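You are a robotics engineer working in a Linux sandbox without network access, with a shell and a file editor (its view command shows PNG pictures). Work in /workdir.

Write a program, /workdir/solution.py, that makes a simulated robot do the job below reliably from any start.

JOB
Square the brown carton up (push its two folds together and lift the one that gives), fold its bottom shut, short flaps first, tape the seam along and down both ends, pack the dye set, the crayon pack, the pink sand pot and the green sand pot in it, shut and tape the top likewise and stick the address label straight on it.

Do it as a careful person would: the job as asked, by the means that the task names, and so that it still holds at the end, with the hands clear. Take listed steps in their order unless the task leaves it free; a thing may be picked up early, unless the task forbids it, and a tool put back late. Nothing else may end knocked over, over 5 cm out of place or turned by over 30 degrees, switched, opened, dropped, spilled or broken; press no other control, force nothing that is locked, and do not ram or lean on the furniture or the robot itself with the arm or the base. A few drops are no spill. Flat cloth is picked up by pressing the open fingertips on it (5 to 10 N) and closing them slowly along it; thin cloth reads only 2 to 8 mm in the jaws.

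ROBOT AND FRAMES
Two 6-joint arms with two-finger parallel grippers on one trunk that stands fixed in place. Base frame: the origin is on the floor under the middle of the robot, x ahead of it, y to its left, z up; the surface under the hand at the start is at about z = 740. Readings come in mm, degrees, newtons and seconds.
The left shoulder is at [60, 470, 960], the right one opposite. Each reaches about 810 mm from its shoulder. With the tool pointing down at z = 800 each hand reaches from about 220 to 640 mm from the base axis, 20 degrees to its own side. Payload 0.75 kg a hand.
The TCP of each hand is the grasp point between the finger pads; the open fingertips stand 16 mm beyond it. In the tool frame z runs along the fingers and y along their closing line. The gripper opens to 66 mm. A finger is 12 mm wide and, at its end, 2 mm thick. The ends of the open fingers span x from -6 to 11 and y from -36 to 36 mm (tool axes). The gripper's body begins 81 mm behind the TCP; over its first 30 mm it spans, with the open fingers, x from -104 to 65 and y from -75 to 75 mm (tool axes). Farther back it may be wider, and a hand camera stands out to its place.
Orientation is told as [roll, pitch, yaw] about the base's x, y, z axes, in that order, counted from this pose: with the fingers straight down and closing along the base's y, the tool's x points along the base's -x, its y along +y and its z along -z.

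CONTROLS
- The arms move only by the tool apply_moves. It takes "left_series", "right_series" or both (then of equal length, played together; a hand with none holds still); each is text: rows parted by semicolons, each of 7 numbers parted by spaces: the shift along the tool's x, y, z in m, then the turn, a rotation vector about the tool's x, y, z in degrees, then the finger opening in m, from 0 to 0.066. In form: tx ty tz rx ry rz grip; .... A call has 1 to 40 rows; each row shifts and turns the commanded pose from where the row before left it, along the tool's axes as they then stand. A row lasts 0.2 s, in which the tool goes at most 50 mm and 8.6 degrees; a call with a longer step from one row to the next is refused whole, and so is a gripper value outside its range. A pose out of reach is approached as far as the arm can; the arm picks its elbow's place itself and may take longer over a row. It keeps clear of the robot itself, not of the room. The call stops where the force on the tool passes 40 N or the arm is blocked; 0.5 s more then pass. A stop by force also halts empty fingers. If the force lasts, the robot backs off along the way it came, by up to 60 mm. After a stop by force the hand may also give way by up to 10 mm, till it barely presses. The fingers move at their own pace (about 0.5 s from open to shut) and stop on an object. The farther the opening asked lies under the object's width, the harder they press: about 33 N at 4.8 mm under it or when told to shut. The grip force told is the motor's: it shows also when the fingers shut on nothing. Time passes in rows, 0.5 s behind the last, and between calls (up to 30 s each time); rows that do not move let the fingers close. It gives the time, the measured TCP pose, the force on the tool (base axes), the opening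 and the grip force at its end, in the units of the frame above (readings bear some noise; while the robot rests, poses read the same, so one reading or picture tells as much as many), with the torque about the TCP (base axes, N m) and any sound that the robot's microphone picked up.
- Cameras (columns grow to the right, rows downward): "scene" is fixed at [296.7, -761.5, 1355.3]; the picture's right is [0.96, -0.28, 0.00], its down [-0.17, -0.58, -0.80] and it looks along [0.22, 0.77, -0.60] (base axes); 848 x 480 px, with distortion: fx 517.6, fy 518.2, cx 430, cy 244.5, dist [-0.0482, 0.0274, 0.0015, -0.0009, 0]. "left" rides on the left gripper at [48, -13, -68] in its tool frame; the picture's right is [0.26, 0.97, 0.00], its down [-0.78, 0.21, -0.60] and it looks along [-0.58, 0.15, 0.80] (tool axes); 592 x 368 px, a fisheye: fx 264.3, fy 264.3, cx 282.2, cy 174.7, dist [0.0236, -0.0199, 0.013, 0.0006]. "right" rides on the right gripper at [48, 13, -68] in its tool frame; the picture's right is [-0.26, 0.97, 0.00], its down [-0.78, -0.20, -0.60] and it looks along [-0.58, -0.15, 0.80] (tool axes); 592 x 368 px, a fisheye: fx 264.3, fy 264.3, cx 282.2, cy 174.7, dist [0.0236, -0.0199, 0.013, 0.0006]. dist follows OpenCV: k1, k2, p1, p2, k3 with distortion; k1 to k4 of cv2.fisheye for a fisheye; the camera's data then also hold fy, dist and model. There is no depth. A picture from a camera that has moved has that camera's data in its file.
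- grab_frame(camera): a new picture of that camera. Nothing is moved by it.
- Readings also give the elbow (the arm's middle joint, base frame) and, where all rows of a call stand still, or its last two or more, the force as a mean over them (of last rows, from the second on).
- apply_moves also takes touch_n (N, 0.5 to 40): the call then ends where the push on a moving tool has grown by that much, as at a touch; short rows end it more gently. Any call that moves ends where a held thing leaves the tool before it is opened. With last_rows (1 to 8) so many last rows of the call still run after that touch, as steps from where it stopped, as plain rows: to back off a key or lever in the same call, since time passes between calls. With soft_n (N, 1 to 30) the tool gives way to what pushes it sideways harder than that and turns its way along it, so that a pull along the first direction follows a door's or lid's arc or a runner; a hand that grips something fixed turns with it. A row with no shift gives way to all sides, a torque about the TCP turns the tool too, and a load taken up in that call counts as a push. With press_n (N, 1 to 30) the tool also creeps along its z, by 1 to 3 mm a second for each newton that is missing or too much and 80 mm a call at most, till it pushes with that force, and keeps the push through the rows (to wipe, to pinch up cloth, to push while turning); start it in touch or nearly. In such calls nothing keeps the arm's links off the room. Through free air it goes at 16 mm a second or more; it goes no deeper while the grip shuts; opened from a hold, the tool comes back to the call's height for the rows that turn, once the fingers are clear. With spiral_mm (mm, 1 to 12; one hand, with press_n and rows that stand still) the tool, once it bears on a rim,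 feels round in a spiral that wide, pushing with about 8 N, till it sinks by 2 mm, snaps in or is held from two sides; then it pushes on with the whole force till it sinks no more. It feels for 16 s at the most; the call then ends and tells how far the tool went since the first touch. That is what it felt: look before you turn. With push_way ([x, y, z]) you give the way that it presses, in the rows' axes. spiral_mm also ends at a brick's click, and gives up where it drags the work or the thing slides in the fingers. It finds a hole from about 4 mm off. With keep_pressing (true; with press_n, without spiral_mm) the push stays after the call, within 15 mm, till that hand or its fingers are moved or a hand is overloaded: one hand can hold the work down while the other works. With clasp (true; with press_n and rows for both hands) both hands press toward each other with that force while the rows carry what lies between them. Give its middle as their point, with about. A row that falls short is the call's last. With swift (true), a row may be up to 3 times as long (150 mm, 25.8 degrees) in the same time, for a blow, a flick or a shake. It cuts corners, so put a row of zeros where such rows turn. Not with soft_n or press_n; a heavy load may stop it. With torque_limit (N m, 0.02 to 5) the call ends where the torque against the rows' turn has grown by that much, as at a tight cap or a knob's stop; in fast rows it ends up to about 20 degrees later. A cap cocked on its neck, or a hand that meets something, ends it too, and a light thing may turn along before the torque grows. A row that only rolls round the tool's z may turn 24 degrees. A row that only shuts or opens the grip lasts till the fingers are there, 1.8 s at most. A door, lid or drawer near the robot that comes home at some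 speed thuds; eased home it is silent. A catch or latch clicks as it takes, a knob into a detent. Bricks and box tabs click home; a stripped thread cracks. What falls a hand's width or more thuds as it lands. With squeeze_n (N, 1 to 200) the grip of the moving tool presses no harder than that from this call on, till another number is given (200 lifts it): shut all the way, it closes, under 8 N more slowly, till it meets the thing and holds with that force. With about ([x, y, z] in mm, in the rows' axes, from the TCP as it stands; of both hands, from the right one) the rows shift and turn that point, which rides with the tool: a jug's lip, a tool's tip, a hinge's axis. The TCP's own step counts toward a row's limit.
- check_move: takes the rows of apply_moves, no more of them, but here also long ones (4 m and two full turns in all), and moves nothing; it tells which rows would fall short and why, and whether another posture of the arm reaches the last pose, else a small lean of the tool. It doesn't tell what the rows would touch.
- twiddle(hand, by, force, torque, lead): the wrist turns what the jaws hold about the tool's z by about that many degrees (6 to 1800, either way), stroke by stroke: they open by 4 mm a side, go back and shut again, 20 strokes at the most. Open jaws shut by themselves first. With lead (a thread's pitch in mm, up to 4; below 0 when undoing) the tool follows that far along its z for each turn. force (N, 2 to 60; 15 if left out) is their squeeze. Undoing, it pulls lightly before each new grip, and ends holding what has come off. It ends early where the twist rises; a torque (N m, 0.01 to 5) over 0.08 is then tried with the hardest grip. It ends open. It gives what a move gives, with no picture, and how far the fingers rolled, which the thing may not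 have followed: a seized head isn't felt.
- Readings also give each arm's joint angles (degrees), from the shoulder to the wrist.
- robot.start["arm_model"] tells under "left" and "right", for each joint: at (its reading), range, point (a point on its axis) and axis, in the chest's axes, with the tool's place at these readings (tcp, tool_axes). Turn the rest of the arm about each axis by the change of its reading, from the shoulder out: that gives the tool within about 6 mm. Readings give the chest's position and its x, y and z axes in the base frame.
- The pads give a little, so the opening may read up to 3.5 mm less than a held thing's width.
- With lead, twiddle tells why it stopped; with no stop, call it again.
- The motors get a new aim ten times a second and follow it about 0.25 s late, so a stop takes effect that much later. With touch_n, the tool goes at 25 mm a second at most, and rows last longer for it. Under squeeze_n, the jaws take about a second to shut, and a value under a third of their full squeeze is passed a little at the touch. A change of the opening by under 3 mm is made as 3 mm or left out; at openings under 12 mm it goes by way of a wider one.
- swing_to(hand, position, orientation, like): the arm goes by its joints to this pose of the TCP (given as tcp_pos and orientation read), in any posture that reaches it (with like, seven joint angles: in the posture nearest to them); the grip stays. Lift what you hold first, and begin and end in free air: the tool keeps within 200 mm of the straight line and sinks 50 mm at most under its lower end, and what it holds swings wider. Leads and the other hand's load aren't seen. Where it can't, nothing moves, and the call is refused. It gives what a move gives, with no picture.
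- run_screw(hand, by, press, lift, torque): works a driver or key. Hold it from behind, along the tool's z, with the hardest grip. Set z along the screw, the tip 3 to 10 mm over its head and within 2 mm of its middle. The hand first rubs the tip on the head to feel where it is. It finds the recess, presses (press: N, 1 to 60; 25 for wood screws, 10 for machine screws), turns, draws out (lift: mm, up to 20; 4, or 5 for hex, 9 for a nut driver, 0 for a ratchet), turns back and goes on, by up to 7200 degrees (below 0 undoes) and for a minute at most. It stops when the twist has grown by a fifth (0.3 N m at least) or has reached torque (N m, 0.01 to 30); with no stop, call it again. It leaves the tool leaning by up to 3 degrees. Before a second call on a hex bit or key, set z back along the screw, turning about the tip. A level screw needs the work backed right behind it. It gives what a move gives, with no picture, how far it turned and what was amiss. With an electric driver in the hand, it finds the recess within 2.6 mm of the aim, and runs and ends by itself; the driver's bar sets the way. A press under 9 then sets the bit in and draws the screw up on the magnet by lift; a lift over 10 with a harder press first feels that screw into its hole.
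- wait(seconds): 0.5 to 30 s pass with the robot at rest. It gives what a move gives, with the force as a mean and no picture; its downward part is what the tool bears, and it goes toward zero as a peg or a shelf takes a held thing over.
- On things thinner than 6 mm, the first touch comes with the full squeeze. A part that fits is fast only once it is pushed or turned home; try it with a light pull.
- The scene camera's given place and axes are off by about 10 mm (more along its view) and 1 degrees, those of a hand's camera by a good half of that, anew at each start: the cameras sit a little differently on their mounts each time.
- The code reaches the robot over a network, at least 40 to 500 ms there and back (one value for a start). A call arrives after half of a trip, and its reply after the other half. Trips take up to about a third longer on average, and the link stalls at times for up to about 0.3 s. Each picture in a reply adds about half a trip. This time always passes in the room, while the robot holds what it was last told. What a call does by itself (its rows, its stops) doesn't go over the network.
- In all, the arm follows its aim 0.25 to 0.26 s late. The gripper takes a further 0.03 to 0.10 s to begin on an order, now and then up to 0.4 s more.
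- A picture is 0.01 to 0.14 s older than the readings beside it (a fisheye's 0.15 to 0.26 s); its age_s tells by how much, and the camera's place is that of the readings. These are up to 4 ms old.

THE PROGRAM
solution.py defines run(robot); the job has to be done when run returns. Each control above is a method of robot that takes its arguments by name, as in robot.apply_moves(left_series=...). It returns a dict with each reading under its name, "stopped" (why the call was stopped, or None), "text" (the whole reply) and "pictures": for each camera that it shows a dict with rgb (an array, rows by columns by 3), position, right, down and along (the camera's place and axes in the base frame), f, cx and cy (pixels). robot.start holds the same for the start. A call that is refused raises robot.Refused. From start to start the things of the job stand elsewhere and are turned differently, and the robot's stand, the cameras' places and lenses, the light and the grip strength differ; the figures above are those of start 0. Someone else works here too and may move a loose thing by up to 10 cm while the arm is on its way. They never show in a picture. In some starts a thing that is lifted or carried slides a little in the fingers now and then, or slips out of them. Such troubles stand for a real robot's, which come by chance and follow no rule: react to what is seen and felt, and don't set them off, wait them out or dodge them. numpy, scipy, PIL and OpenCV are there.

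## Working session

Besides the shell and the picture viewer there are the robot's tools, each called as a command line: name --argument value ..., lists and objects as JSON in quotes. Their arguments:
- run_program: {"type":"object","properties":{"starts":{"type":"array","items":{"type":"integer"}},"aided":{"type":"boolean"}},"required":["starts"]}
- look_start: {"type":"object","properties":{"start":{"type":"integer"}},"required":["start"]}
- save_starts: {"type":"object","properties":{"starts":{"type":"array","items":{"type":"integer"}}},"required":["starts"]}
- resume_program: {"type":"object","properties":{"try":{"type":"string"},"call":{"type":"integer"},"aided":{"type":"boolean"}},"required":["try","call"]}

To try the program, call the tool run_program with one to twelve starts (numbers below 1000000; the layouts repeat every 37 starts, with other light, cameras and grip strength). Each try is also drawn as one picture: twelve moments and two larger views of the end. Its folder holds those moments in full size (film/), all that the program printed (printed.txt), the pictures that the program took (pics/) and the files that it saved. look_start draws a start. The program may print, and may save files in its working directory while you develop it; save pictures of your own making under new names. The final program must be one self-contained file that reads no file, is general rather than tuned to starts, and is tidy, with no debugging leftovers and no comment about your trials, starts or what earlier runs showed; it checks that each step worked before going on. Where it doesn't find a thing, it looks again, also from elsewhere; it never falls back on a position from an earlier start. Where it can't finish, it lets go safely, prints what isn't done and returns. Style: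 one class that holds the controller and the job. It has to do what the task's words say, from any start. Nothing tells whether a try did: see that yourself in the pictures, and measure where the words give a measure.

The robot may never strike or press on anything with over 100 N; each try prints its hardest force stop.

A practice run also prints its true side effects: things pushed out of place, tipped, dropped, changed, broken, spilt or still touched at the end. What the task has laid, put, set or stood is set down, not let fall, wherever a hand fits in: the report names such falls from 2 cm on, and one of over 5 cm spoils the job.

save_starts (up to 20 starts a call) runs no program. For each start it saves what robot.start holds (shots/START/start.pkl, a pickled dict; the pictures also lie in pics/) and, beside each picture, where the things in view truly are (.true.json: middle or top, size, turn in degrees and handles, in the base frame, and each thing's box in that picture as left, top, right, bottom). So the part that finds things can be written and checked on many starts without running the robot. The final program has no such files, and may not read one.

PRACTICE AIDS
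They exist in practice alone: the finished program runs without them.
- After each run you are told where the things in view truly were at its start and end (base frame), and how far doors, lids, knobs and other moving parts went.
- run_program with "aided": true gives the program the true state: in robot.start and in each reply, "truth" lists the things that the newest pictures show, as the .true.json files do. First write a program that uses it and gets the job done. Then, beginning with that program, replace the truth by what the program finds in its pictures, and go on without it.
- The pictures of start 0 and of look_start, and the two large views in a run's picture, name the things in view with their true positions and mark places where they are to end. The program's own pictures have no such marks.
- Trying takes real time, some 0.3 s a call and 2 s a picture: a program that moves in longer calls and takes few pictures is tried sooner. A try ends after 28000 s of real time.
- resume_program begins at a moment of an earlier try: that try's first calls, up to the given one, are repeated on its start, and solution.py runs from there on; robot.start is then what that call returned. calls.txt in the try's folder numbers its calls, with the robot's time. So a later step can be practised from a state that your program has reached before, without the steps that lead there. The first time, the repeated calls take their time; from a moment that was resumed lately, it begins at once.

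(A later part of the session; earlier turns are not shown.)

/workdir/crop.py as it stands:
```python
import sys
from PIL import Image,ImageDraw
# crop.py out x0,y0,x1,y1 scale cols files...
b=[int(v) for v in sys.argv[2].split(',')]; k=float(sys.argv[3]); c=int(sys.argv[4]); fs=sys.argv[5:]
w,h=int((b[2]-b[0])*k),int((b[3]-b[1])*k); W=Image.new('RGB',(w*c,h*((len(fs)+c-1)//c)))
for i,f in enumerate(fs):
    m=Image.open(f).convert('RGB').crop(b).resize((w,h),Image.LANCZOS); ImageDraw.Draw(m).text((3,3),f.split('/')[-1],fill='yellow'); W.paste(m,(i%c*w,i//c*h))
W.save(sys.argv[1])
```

```bash
cd /workdir; bash lg | cut -c1-140
```

```text
[136|307]  r p=[ 398.1 -519.9  760.1] e=[-2.1  1.1 -0. ] eo=[-0.8  1.   0.1] F=[-3.4  0.5  3.5] g=50.5/0.2  
[137|308]  r p=[ 400.  -520.9  760.1] e=[-0.2  0.1 -0. ] eo=[-0.6  0.6 -0.2] F=[-2.5  0.7  2.9] g=21.6/23.0  
   gun  roller [ 592.  -519.5  769. ] in tool [-172.3  -31.5   79.3] slip(u,v,w) [ 0.6 -6.7 -0.9] alpha 0 w [ 0. -0. 57.]
[138|311]  r p=[ 401.5 -517.1  906.7] e=[ 1.3  3.9 -3.4] eo=[0.1 0.3 0.2] F=[ 1.4 -0.8 -9.2] g=21.6/23.1  
   gun  roller [ 596.1 -516.8  893.1] in tool [-163.4  -34.1  101. ] slip(u,v,w) [ 0.9  0.6 -0.9] alpha 7 w [ 7.  0. 57.]
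[139|313]  r p=[ 402.1 -516.3 1026.9] e=[ 1.9  4.7 -3.2] eo=[0.3 0.1 1.1] F=[ 0.9 -0.3 -8.4] g=21.6/23.1  
   gun  roller [ 597.6 -516.7 1018.1] in tool [-165.3  -38.    97.5] slip(u,v,w) [-1.1 -0.  -1.8] alpha 6 w [ 6.  2. 57.]
[-14.6 -17.8 119.4  15.   53.9 -32. ]
[140|322]  r p=[ 533.6 -358.1 1091.3] e=[ 3.3  1.4 -1.9] eo=[ 1.7  1.7 -1.1] F=[-4.5 -0.2 -4.3] g=21.6/23.5  
[ -5.4   5.1  98.1  65.2  59.2 131.9]
   gun  roller [ 430.2 -256.7  941. ] in tool [-178.3  -32.3  100.2] slip(u,v,w) [-1.  -1.5  0.4] alpha 56 w [-45. -35.   2.]
   roller a,f,z [169.4  -7.2  27.2] alpha 124 w [  0.5 -57.3   2.2]
    carton [271.0, -161.0, 864.0] -53.0 90 bbf=89 btf=1 bw=93 fbf=90 ftf=1 lbf=90 ltf=-1 lw=87 rbf=92 rtf=1 rw=87
SAVED gun45 call 143 /workdir/runs/055_start9
[144|328]  r p=[ 546.7 -381.7  937.2] e=[ 0.4 -0.7  5.8] eo=[ 0.5  1.3 -0.9] F=[-5.1  1.4 -1.2] g=21.6/23.0  
   gun  roller [ 419.9 -229.7  865.2] in tool [-182.2  -30.4  101.3] slip(u,v,w) [ 0.2 -1.8  0.2] alpha 29 w [-46. -33.   2.]
[145|329]  r p=[ 544.7 -375.9  938.5] e=[0.8 0.7 2.8] eo=[ 0.7  1.7 -0.7] F=[ 6.2 -1.6 -6.8] g=21.6/23.1  
   roller a,f,z [135.5   1.4 -46.3] alpha 152 w [ -0.5 -57.3   1. ]
    carton [271.0, -161.0, 864.0] -53.0 90 bbf=89 btf=1 bw=93 fbf=90 ftf=1 lbf=90 ltf=-1 lw=87 rbf=92 rtf=1 rw=87
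SAVED farwall call 145 /workdir/runs/055_start9
[146|331]  r p=[ 538.9 -369.6  935.6] e=[ 2.2 -2.5 -0.1] eo=[ 0.7  1.6 -1.4] F=[ 7.4 -3.7 -7.8] g=21.6/22.8  
     {'heard': 'rip'}
   roller a,f,z [127.2   5.3 -50.8] alpha 151 w [ -1.9 -57.3   0.9]
[147|332]  r p=[ 536.5 -366.5  934.8] e=[-0.2  0.6 -0.9] eo=[-1. -1. -0.] F=[ 5.  -2.8 -7. ] g=21.6/22.6  
   roller a,f,z [127.2   1.5 -61.5] alpha 148 w [ -0.4 -57.3  -0.1]
[148|332]  r p=[ 535.6 -365.3  933.9] e=[-1.1  1.8 -1.8] eo=[-1.3 -1.   0.4] F=[ 6.7 -3.5 -8.2] g=21.6/22.7  
   roller a,f,z [126.8  -0.  -63.4] alpha 148 w [ -0.1 -57.3  -0. ]
[149|334]  r p=[ 534.9 -362.3  934.2] e=[-1.8  4.8 -1.5] eo=[-1.3 -1.   0.7] F=[ 7.6 -4.4 -6.2] g=21.9/22.7  
   roller a,f,z [126.9  -1.9 -72.1] alpha 145 w [  1.4 -57.3  -1.1]
[150|335]  r p=[ 533.7 -359.   944.7] e=[-3.   8.1 -6. ] eo=[-1.1 -0.3  1.5] F=[ 2.9 -2.  -8.8] g=22.1/23.2  
   roller a,f,z [127.4  -4.2 -69.3] alpha 143 w [  2.3 -57.2  -0.9]
[151|337]  r p=[ 532.9 -358.5  960.9] e=[-3.8  8.6 -4.8] eo=[-1.2 -0.4  1.4] F=[ 3.3 -1.6 -8.9] g=22.1/22.8  
   roller a,f,z [126.8  -1.8 -54.1] alpha 142 w [  1.6 -57.3  -1. ]
[152|338]  r p=[ 532.5 -358.5  974.6] e=[-4.2  8.6 -6.1] eo=[-1.2 -0.3  1.5] F=[ 3.1 -2.2 -9.1] g=22.4/22.8  
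   roller a,f,z [126.8  -1.8 -41.1] alpha 142 w [  1.6 -57.3  -1. ]
[153|340]  r p=[ 532.7 -358.3  985.3] e=[-4.   8.8 -5.4] eo=[-1.1 -0.2  1.6] F=[ 3.5 -1.8 -8.7] g=22.4/22.9  
   roller a,f,z [126.8  -1.8 -30.1] alpha 142 w [  1.6 -57.3  -1. ]
    carton [271.0, -161.0, 864.0] -53.0 90 bbf=89 btf=1 bw=93 fbf=90 ftf=1 lbf=90 ltf=-1 lw=87 rbf=92 rtf=1 rw=87
[155|346]  r p=[ 511.6 -334.8 1075.2] e=[ 0.1 -1.2 -6. ] eo=[-1.4 -0.1  0.6] F=[ 2.6 -0.6 -7.2] g=22.4/22.9  
   roller a,f,z [157.8   0.3  -6.4] alpha 117 w [  0.9 -57.3  -1. ]
[156|351]  r p=[ 466.  -275.5 1114.3] e=[-0.8 -1.3 -9.2] eo=[-1.3  0.7  0.5] F=[ 2.1  0.2 -6.7] g=22.4/23.2  
   roller a,f,z [127.4   2.1  11.6] alpha 103 w [  0.4 -57.3  -1. ]
[157|353]  r p=[ 466.  -275.5 1100. ] e=[ -0.8  -1.3 -10.5] eo=[-3.5 -1.3  2.4] F=[-0.6 -0.3 -1.7] g=22.1/23.2  
   roller a,f,z [137.    1.   -6.5] alpha 100 w [  1.6 -57.3  -1. ]
[158|355]  r p=[ 460.1 -271.5 1090. ] e=[  4.9 -12.7 -11. ] eo=[-6.2 -4.2  2.3] F=[ 8.5 -2.  -3. ] g=22.4/23.1  
   roller a,f,z [128.4  -0.4 -16.9] alpha 100 w [  2.3 -57.2  -1.5]
    carton [271.0, -161.0, 864.0] -53.0 90 bbf=89 btf=1 bw=93 fbf=90 ftf=1 lbf=90 ltf=-1 lw=87 rbf=92 rtf=1 rw=87
```

```bash
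cd /workdir; ls runs/055_start9/pics; python3 crop.py v/a.png 200,120,620,440 2 2 runs/055_start9/pics/*scene.png
```

```text
174_right.json
174_right.png
187_scene.json
187_scene.png
198_scene.json
198_scene.png
```

View /workdir/v/a.png

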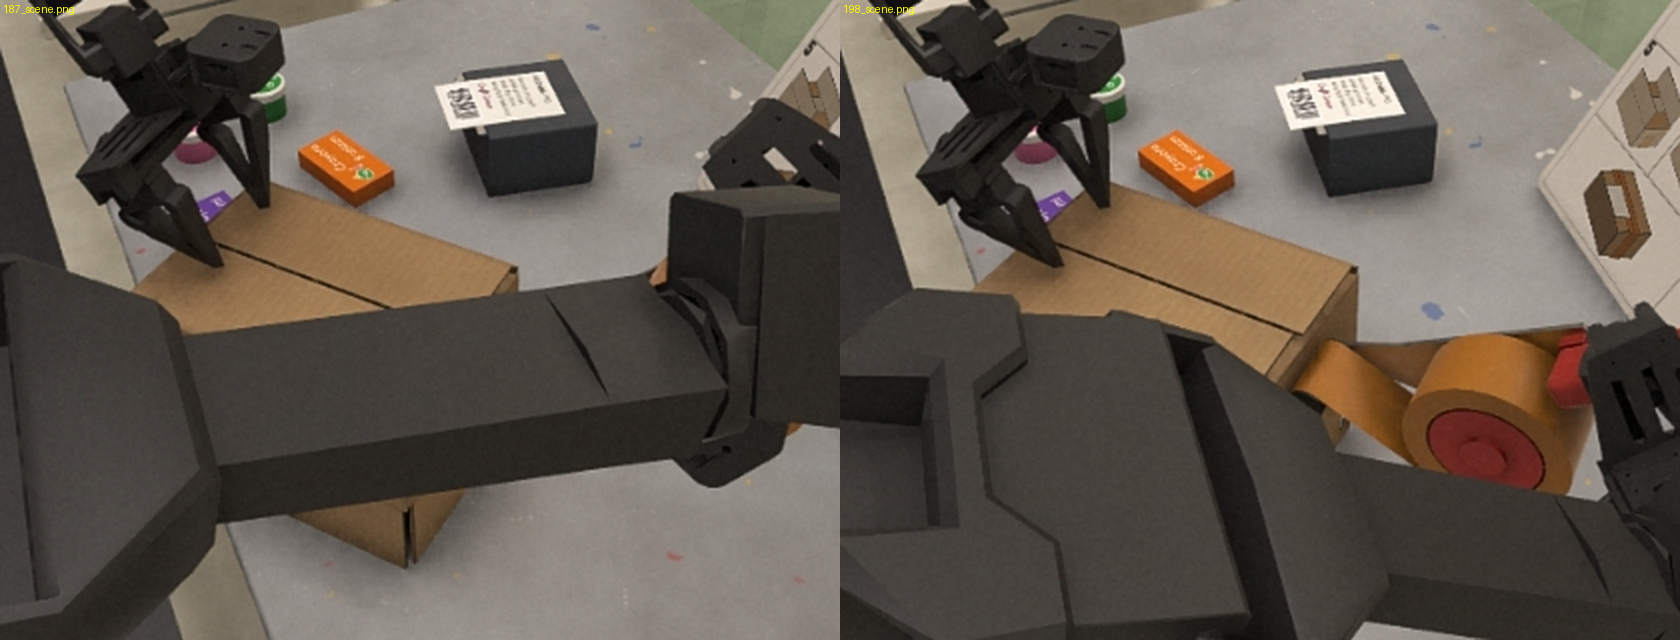

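```bash
cd /workdir; wc -l *.py
```

```text
    8 crop.py
  140 ctl.py
   37 dry.py
  148 lib.py
    9 mont.py
   33 ortho.py
   13 ov.py
   16 solution.py
  163 steps.py
  567 total
```

```bash
cd /workdir; cat lib.py; cat ctl.py
```

```text
import numpy as np, time, os, pickle, cv2
from scipy.spatial.transform import Rotation as Rot
np.set_printoptions(precision=1,suppress=True,linewidth=200)
R0=np.diag([-1.,1,-1])
def V(*a): return np.array(a,float)
X,Y,Z=np.eye(3)
def unit(v): return np.asarray(v,float)/np.linalg.norm(v)
def ori(o): return Rot.from_euler('xyz',o,degrees=True).as_matrix()@R0
def rpy(R): return Rot.from_matrix(R@R0).as_euler('xyz',degrees=True)
def rot(ax,deg): return Rot.from_rotvec(unit(ax)*np.radians(deg)).as_matrix()
def rvec(R): return np.degrees(Rot.from_matrix(R).as_rotvec())
def frame(z,y=None,x=None):
    z=unit(z)
    if y is not None:
        x=unit(np.cross(y,z)); y=np.cross(z,x)
    else:
        y=unit(np.cross(z,x)); x=np.cross(y,z)
    return np.column_stack([x,y,z])
LIM=np.array([[-175,175],[-104,70],[2,178],[-175,175],[-105,126],[-175,175]],float)
def ik(h,p,R,flip=False):
    """joint angles (6) ; None when out of reach"""
    if h=='left':
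        M=np.diag([1.,-1,1]); p=M@p; R=M@R@M
    w=p-200*R[:,2]-V(60,-470,960)
    q1=np.degrees(np.arctan2(w[1],w[0])); r=np.hypot(w[0],w[1]); d=np.hypot(r,w[2])
    a,b=305.94,300
    if d>a+b-0.5: return None
    el=np.degrees(np.arccos((d*d-a*a-b*b)/(2*a*b)))
    up=np.degrees(np.arctan2(r,w[2]))-np.degrees(np.arccos((a*a+d*d-b*b)/(2*a*d)))
    q2=up-11.31; q3=el+11.31
    F=rot(Z,q1)@rot(Y,q2+q3)
    e=Rot.from_matrix(F.T@R).as_euler('ZYZ',degrees=True)
    if flip: e=V((e[0]+360)%360-180,-e[1],(e[2]+360)%360-180)
    return V(q1,q2,q3,*e)
def fk(h,q):
    F=rot(Z,q[0])@rot(Y,q[1]); e=V(60,-470,960)+F@V(60,0,300)
    F=F@rot(Y,q[2]); w=e+F@V(0,0,300)
    R=F@rot(Z,q[3])@rot(Y,q[4])@rot(Z,q[5]); p=w+200*R[:,2]
    if h=='left':
        M=np.diag([1.,-1,1]); return M@p,M@R@M,M@e,M@w
    return p,R,e,w
def jac(h,q):
    p,R=fk(h,q)[:2];J=np.zeros((6,6))
    for i in range(6):
        d=q.copy();d[i]+=.01;p1,R1=fk(h,d)[:2];J[:3,i]=(p1-p)/1000/np.radians(.01);J[3:,i]=rvec(R1@R.T)/.01
    return J
KQ=V(72,300,260,70,90,9)
def loaded(h,p,R,F,at=None):
    q=ik(h,p,R);M=np.zeros(3) if at is None else np.cross((at-p)/1000,F)
    return fk(h,q+np.degrees(jac(h,q).T@np.r_[F,M]/KQ))[:2]
CAM={'right':(V(48,13,-68),V(-.26,.97,0),V(-.58,-.15,.8)),'left':(V(48,-13,-68),V(.26,.97,0),V(-.58,.15,.8))}
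def cam_axes(c): return np.array([c['right'],c['down'],c['along']],float)
def project(c,P):
    q=(np.atleast_2d(P)-np.array(c['position']))@cam_axes(c).T
    K=np.array([[c['f'],0,c['cx']],[0,c['fy'],c['cy']],[0,0,1.]]);d=np.array(c['dist'],float)
    if c['model']=='fisheye':
        r=np.hypot(q[:,0],q[:,1])+1e-9; t=np.arctan2(r,q[:,2]); td=t*(1+d[0]*t**2+d[1]*t**4+d[2]*t**6+d[3]*t**8)
        return np.column_stack([c['cx']+c['f']*td*q[:,0]/r,c['cy']+c['fy']*td*q[:,1]/r])
    return cv2.projectPoints(q,np.zeros(3),np.zeros(3),K,d)[0][:,0]
def rays(c,uv):
    uv=np.atleast_2d(np.array(uv,float));d=np.array(c['dist'],float)
    if c['model']=='fisheye':
        x=(uv[:,0]-c['cx'])/c['f'];y=(uv[:,1]-c['cy'])/c['fy'];td=np.hypot(x,y)+1e-9;t=td.copy()
        for _ in range(8): t=td/(1+d[0]*t**2+d[1]*t**4+d[2]*t**6+d[3]*t**8)
        q=np.column_stack([np.sin(t)*x/td,np.sin(t)*y/td,np.cos(t)])
    else:
        K=np.array([[c['f'],0,c['cx']],[0,c['fy'],c['cy']],[0,0,1.]])
        n=cv2.undistortPoints(uv[:,None],K,d)[:,0];q=np.column_stack([n,np.ones(len(n))]);q/=np.linalg.norm(q,axis=1)[:,None]
    return q@cam_axes(c)
def on_plane(c,uv,z):
    r=rays(c,uv);p=np.array(c['position']);return p+r*((z-p[2])/r[:,2])[:,None]
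H=('left','right')
def tool(tip,R): return tip-16*R[:,2]
def tilt(d,deg): return -Z*np.cos(np.radians(deg))+unit(d)*np.sin(np.radians(deg))
class Dev:
    def __init__(s,robot):
        import sys; sys.stdout=open('log.txt','w',buffering=1)
        s.robot=robot; s.r=robot.start; s.n=0; s.log=[]
        s.cmd={h:s.pose(h) for h in H}; s.grip={h:66. for h in H}; s.T={}; s.note(s.r)
    def note(s,r):
        for t in r.get('truth',[]) : s.T[t['name']]=t
    def pose(s,h): return V(*s.r[h+'_tcp_pos']),ori(s.r[h+'_orientation'])
    def force(s,h): return V(*s.r[h+'_wrist_force'])
    def q(s,h): return np.delete(V(*s.r[h+'_joint angles']),2)
    def call(s,name,**kw):
        r=getattr(s.robot,name)(**kw); s.n+=1; s.note(r)
        if 'left_tcp_pos' in r: s.r=r
        return r
    def show(s,hs=H,tag=''):
        for h in hs:
            print(f"[{s.n}] {tag} {h[0]} p={s.pose(h)[0]} e={s.pose(h)[0]-s.cmd[h][0]} eo={rvec(s.pose(h)[1]@s.cmd[h][1].T)} F={s.force(h)} g={s.r[h+'_grip_width']}/{s.r[h+'_grasp_force']}", (s.r['stopped'] or '')[:60], s.r.get('sound',''))
    def path(s,step=30,turn=7,hold=0,quiet=False,**kw):
        """left=/right= lists of (p,R[,grip]) played together"""
        hs=[h for h in H if h in kw]; W={h:kw.pop(h) for h in hs}
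        pts={h:[] for h in hs}; cur={h:(*s.cmd[h],s.grip[h]) for h in hs}
        for i in range(len(W[hs[0]])):
            nx={h:tuple(W[h][i][k] if k<len(W[h][i]) and W[h][i][k] is not None else cur[h][k] for k in range(3)) for h in hs}
            n=max(1,int(np.ceil(max(max(np.linalg.norm(nx[h][0]-cur[h][0])/step,np.linalg.norm(rvec(cur[h][1].T@nx[h][1]))/turn) for h in hs)-1e-6)))
            for h in hs:
                rv=np.radians(rvec(cur[h][1].T@nx[h][1]))
                for k in range(1,n+1): pts[h].append((cur[h][0]+(nx[h][0]-cur[h][0])*k/n,cur[h][1]@Rot.from_rotvec(rv*k/n).as_matrix(),nx[h][2]))
            cur=nx
        for h in hs: pts[h]+=[pts[h][-1]]*hold
        for h in hs:
            for p1,R1,g in pts[h]:
                q=ik(h,p1,R1)
                if q is None or q[1]>70 or q[2]>178 or q[4]>126: raise RuntimeError(f'unreachable {h} {p1} {rpy(R1)} {q}')
        for a in range(0,len(pts[hs[0]]),40):
            ser={}
            for h in hs:
                rows=[];p,R=s.cmd[h]
                for p1,R1,g in pts[h][a:a+40]:
                    rows.append(' '.join('%.6f'%v for v in [*(R.T@(p1-p)/1000),*rvec(R.T@R1),g/1000])); p,R=p1,R1
                ser[h+'_series']=';'.join(rows); s.cmd[h]=(p,R); s.grip[h]=g
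            r=s.call('apply_moves',**ser,**kw)
            if not quiet: s.show(hs)
            for h in hs: s.log.append((h,s.cmd[h],s.q(h),s.force(h),V(*s.r[h+'_ft_torque']),bool(r['stopped']) or bool(kw)))
            pickle.dump(s.log,open('data.pk','wb'))
            extra=[k for k in r if not any(k.startswith(x) for x in('left_','right_','chest','left joints','right joints')) and k not in('stopped','text','time_s','truth','pictures','stops so far') and not k.startswith('stopped in')]
            if extra: print('    ',str({k:r[k] for k in extra})[:250])
            if any('out of reach' in k for k in extra): r['stopped']=r['stopped'] or 'short'
            if r['stopped'] or 'press_n' in kw or 'soft_n' in kw:
                for h in hs: s.cmd[h]=s.pose(h)
                if r['stopped']: return r
        return r
    def go(s,h,p=None,R=None,g=None,**kw): return s.path(**{h:[(p,R,g)]},**kw)
    def by(s,h,d,**kw): return s.go(h,s.cmd[h][0]+V(*d),**kw)
    def settle(s,h,p,n=2,tol=1.5):
        for i in range(n):
            e=p-s.pose(h)[0]
            if np.linalg.norm(e)<tol: break
            s.by(h,e)
    def touch(s,h,d,n=5,step=4,**kw):
        r=s.by(h,d,step=step,touch_n=n,**kw); return s.pose(h)[0] if r['stopped'] else None
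    def pic(s,cam,tag=None):
        r=s.call('grab_frame',camera=cam); c=r['pictures'][cam]
        name=f'{s.n:03d}_{cam}'+('_'+tag if tag else '')
        pickle.dump((c,r.get('truth'),{k:v for k,v in s.r.items() if k not in('pictures','truth')}),open(name+'.pkl','wb'))
        return c
    def carton(s):
        o=[]
        for k,t in s.T.items():
            if k.startswith('brown carton ') and 'now' in t: o.append(f"{''.join(w[0] for w in k.split()[2:])}={t['now']:.0f}")
        t=s.T.get('brown carton',{}); print('    carton',t.get('centre'),t.get('yaw'),t.get('tilt'),' '.join(sorted(o)))
    def save(s,name):
        pickle.dump({k:v for k,v in s.__dict__.items() if k not in('robot',)},open(f'/workdir/st/{name}.pkl','wb')); print('SAVED',name,'call',s.n,os.getcwd())
    def load(s,name):
        s.__dict__.update(pickle.load(open(f'/workdir/st/{name}.pkl','rb')))
from lib import *
LAG=V(.17,.58,.36,.2,.2,.25); BIAS=V(0,-.25,0,0,0,0)
def slerp(A,B,t): return A@Rot.from_rotvec(np.radians(rvec(A.T@B))*t).as_matrix()
def iknear(h,p,R,near):
    q=ik(h,p,R)
    if q is None: return None
    c=[q,q*V(1,1,1,1,-1,1)+V(0,0,0,180,0,180)]; c=[near+(x-near+180)%360-180 for x in c]
    return min(c,key=lambda x:np.abs(x-near)[3:].sum())
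class W:
    def __init__(s,p=None,R=None,g=None,F=None): s.p,s.R,s.g,s.F=p,R,g,F
class Ctl(Dev):
    def __init__(s,robot):
        Dev.__init__(s,robot); s.at={h:np.zeros(3) for h in H}
        s.want={h:s.pose(h) for h in H}; s.qw={h:s.q(h) for h in H}; s.F={h:np.zeros(3) for h in H}; s.way={h:np.zeros(6) for h in H}; s.trim={h:BIAS.copy() for h in H}
    def show(s,hs=H,tag=''):
        for h in hs:
            print(f"[{s.n}|{s.r['time_s']:.0f}] {tag} {h[0]} p={s.pose(h)[0]} e={s.pose(h)[0]-s.want[h][0]} eo={rvec(s.pose(h)[1]@s.want[h][1].T)} F={s.force(h)} g={s.r[h+'_grip_width']}/{s.r[h+'_grasp_force']}", (s.r['stopped'] or '')[:60], s.r.get('sound',''))
    def joints(s,h,p,R,near=None):
        near=s.qw[h] if near is None else near
        q=iknear(h,p,R,near)
        if q is None or (q<LIM[:,0]).any() or (q>LIM[:,1]).any(): raise RuntimeError(f'unreachable {h} {p} {rpy(R)} {q}')
        return q
    def swing(s,h,p,R,flip=False):
        q=ik(h,p,R,flip); print('swing',s.q(h),'->',q)
        r=s.call('swing_to',hand=h,position=[float(x) for x in p],orientation=[float(x) for x in rpy(R)],like=[float(x) for x in np.insert(q,2,0)])
        s.reset(h); s.want[h]=s.cmd[h]=(p,R); s.show([h]); print(s.q(h))
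    def move(s,step=30,turn=6,hold=0,quiet=False,fstep=6,comp=True,**kw):
        hs=[h for h in H if h in kw]; Ws={h:kw.pop(h) for h in hs}
        Ws={h:w if isinstance(w,list) else [w] for h,w in Ws.items()}
        n=max(len(w) for w in Ws.values()); Ws={h:w+[W()]*(n-len(w)) for h,w in Ws.items()}
        cur={h:(*s.want[h],s.grip[h],s.F[h]) for h in hs}; pts={h:[] for h in hs}
        qs={h:s.qw[h] for h in hs}
        for i in range(n):
            nx={h:tuple(c if v is None else v for v,c in zip((Ws[h][i].p,Ws[h][i].R,Ws[h][i].g,Ws[h][i].F),cur[h])) for h in hs}
            tw={}; sw={}
            for h in hs:
                a,b=cur[h],nx[h]; D=a[1].T@b[1]; c=np.cross(Z,D[:,2]); an=np.degrees(np.arctan2(np.linalg.norm(c),D[2,2]))
                sw[h]=unit(c)*an if an>1e-6 else np.zeros(3); t0=rvec(Rot.from_rotvec(np.radians(sw[h])).as_matrix().T@D)[2]
                for t in (t0,t0-360*np.sign(t0)):
                    q=qs[h]
                    for u in np.linspace(0,1,2+int((an+abs(t))/15))[1:]:
                        q1=iknear(h,a[0]+(b[0]-a[0])*u,a[1]@Rot.from_rotvec(np.radians(sw[h]*u)).as_matrix()@rot(Z,t*u),q); q=q if q1 is None else q1
                    if abs(q[5])<175: break
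                tw[h]=t; qs[h]=q
            m=max(1,int(np.ceil(max(max(np.linalg.norm(nx[h][0]-cur[h][0])/step,np.hypot(np.linalg.norm(sw[h]),tw[h])/turn,np.linalg.norm(nx[h][3]-cur[h][3])/fstep) for h in hs)-1e-6)))
            for h in hs:
                a,b=cur[h],nx[h]
                for k in range(1,m+1): t=k/m; pts[h].append((a[0]+(b[0]-a[0])*t,a[1]@Rot.from_rotvec(np.radians(sw[h]*t)).as_matrix()@rot(Z,tw[h]*t),b[2],a[3]+(b[3]-a[3])*t))
            cur=nx
        return s.play(pts,hold,quiet,comp,**kw)
    def solve(s,h,p,R,near,sign=0):
        q=ik(h,p,R)
        if q is None: raise RuntimeError(f'unreachable {h} {p} {rpy(R)}')
        c=[x for x in (q,ik(h,p,R,True)) if (x>LIM[:,0]).all() and (x<LIM[:,1]).all() and x[4]*sign>=0]
        if not c: raise RuntimeError(f'unreachable {h} {p} {rpy(R)} {q}')
        return min(c,key=lambda x:np.abs(x-near)[3:].sum())
    def fly(s,speed=1.,sign=0,quiet=False,**kw):
        hs=[h for h in H if h in kw]; Ws={h:kw.pop(h) for h in hs}; Ws={h:w if isinstance(w,list) else [w] for h,w in Ws.items()}
        n=max(len(w) for w in Ws.values()); pts={h:[] for h in hs}; cur={h:(s.qw[h],s.grip[h],s.F[h]) for h in hs}
        for i in range(n):
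            nx={}; m=1
            for h in hs:
                w=Ws[h][i] if i<len(Ws[h]) else W(); q0=cur[h][0]; p,R=fk(h,q0)[:2]
                q=s.solve(h,p if w.p is None else w.p,R if w.R is None else w.R,q0,sign); nx[h]=(q,cur[h][1] if w.g is None else w.g,cur[h][2] if w.F is None else w.F)
                P=[fk(h,q0+(q-q0)*t)[:2] for t in np.linspace(0,1,9)]
                m=max(m,max(max(np.linalg.norm(a[0]-b[0])/30,np.linalg.norm(rvec(a[1].T@b[1]))/6) for a,b in zip(P,P[1:]))*8/speed,np.abs(q-q0).max()/8/speed)
            m=int(np.ceil(m))
            for h in hs:
                for k in range(1,m+1):
                    q=cur[h][0]+(nx[h][0]-cur[h][0])*k/m; pts[h].append((*fk(h,q)[:2],nx[h][1],cur[h][2]+(nx[h][2]-cur[h][2])*k/m,q))
            cur=nx
        return s.play(pts,0,quiet,True,**kw)
    def play(s,pts,hold,quiet,comp,**kw):
        seq={}; hs=list(pts)
        for h in hs:
            q0=s.qw[h]; way=s.way[h]; seq[h]=[]
            for p,R,g,F,*q in pts[h]+[pts[h][-1]]*hold:
                q=q[0] if q else s.joints(h,p,R,q0); way=np.clip(way+(q-q0)/.12,-1,1) if comp else way; q0=q
                qc=q+s.trim[h]+way*LAG+(np.degrees(jac(h,q).T@np.r_[F,np.cross(R@s.at[h],F)/1000]/KQ) if F.any() else 0)
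                seq[h].append((*fk(h,qc)[:2],g,(p,R),F,way,q))
        rows={h:[] for h in hs}; last={h:s.cmd[h] for h in hs}
        for i in range(len(seq[hs[0]])):
            m=int(max(max(np.linalg.norm(seq[h][i][0]-last[h][0])/49,np.linalg.norm(rvec(last[h][1].T@seq[h][i][1]))/8.4) for h in hs))+1
            for h in hs:
                e=seq[h][i]
                for k in range(1,m+1): rows[h].append((last[h][0]+(e[0]-last[h][0])*k/m,slerp(last[h][1],e[1],k/m),*e[2:]))
                last[h]=e[:2]
        for a in range(0,len(rows[hs[0]]),40):
            ser={}
            for h in hs:
                txt=[];p,R=s.cmd[h]
                for p1,R1,g,want,F,way,q in rows[h][a:a+40]:
                    txt.append(' '.join('%.6f'%v for v in [*(R.T@(p1-p)/1000),*rvec(R.T@R1),g/1000])); p,R=p1,R1
                ser[h+'_series']=';'.join(txt); s.cmd[h]=(p,R); s.grip[h]=g; s.want[h]=want; s.F[h]=F; s.way[h]=way; s.qw[h]=q
            r=s.call('apply_moves',**ser,**kw)
            if not quiet or r['stopped']: s.show(hs)
            extra=[k for k in r if not any(k.startswith(x) for x in('left_','right_','chest','left joints','right joints')) and k not in('stopped','text','time_s','truth','pictures','stops so far') and not k.startswith('stopped in')]
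            if extra: print('    ',str({k:r[k] for k in extra})[:250])
            if any('out of reach' in k for k in extra): r['stopped']=r['stopped'] or 'short'
            if r['stopped'] or 'press_n' in kw or 'soft_n' in kw:
                for h in hs: s.reset(h)
                if r['stopped']: return r
        return r
    def reset(s,h):
        s.cmd[h]=s.want[h]=s.pose(h); s.qw[h]=iknear(h,*s.pose(h),s.q(h)); s.qw[h]=s.q(h) if s.qw[h] is None else s.qw[h]; s.F[h]=np.zeros(3); s.way[h]=np.zeros(6)
    def go(s,h,p=None,R=None,g=None,F=None,**kw): return s.move(**{h:W(p,R,g,F)},**kw)
    def by(s,h,d,g=None,F=None,**kw): return s.go(h,s.want[h][0]+V(*d),g=g,F=F,**kw)
    def settle(s,hs=H,n=2,tol=1.2,quiet=True):
        if isinstance(hs,str): hs=[hs]
        for i in range(n):
            todo=[h for h in hs if np.linalg.norm(s.pose(h)[0]-s.want[h][0])>tol]
            if not todo: break
            for h in todo:
                e=s.joints(h,*s.want[h])-iknear(h,*s.pose(h),s.qw[h]); big=np.abs(e)>.08
                s.trim[h]=np.clip(s.trim[h]+np.where(big,e,0),-1.5,1.5); s.way[h]=np.where(big,np.sign(e),s.way[h])
            s.move(**{h:W() for h in todo},quiet=quiet,hold=1)
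    def touch(s,h,d,n=5,step=4,**kw):
        r=s.by(h,d,step=step,touch_n=n,**kw); return s.pose(h)[0] if r['stopped'] else None
    def load(s,name):
        qw=s.qw; Dev.load(s,name)
        if s.qw is qw: s.qw={h:s.q(h) for h in H}
    def C(s):
        t=s.T['brown carton']; a=rot(Z,t['yaw'])@X; return V(*t['centre']),a
    def gunpose(s):
        if os.environ.get('DRY'):
            p,T=s.pose('right'); R=T@s.Rtg; return p+T@V(-165,-42,98)-R@V(141,-50,0),R
        t=s.T['red tape gun']; G=V(*t['centre']); hd=V(*t['handles'][0])-G
        from scipy.optimize import least_squares
        R0_=s.pose('right')[1]@s.Rtg
        def f(x):
            R=Rot.from_rotvec(x).as_matrix()@R0_
            return np.r_[R@V(-93.4,-17,0)-hd,(np.degrees(np.arccos(np.clip(R[2,2],-1,1)))-t['tilt']),np.hypot(*R[:2,0])*((np.degrees(np.arctan2(R[1,0],R[0,0]))-t['yaw']+180)%360-180)]
        R=Rot.from_rotvec(least_squares(f,np.zeros(3)).x).as_matrix()@R0_
        return G,R
    def gunfix(s,tag=''):
        G,R=s.gunpose(); p,T=s.pose('right'); ro=G+R@V(141,-50,0)
        print('   gun',tag,'roller',ro,'in tool',T.T@(ro-p),'slip(u,v,w)',rvec(s.Rtg.T@T.T@R),'alpha %.0f'%np.degrees(np.arcsin(-R[2,0])),'w',np.round(R[:,2]*57.3))
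        return T.T@(ro-p),T.T@R
def gunR(d,al):
    u=-(np.cos(np.radians(al))*d+np.sin(np.radians(al))*Z); w=np.cross(Z,d); return np.column_stack([u,np.cross(w,u),w])
```

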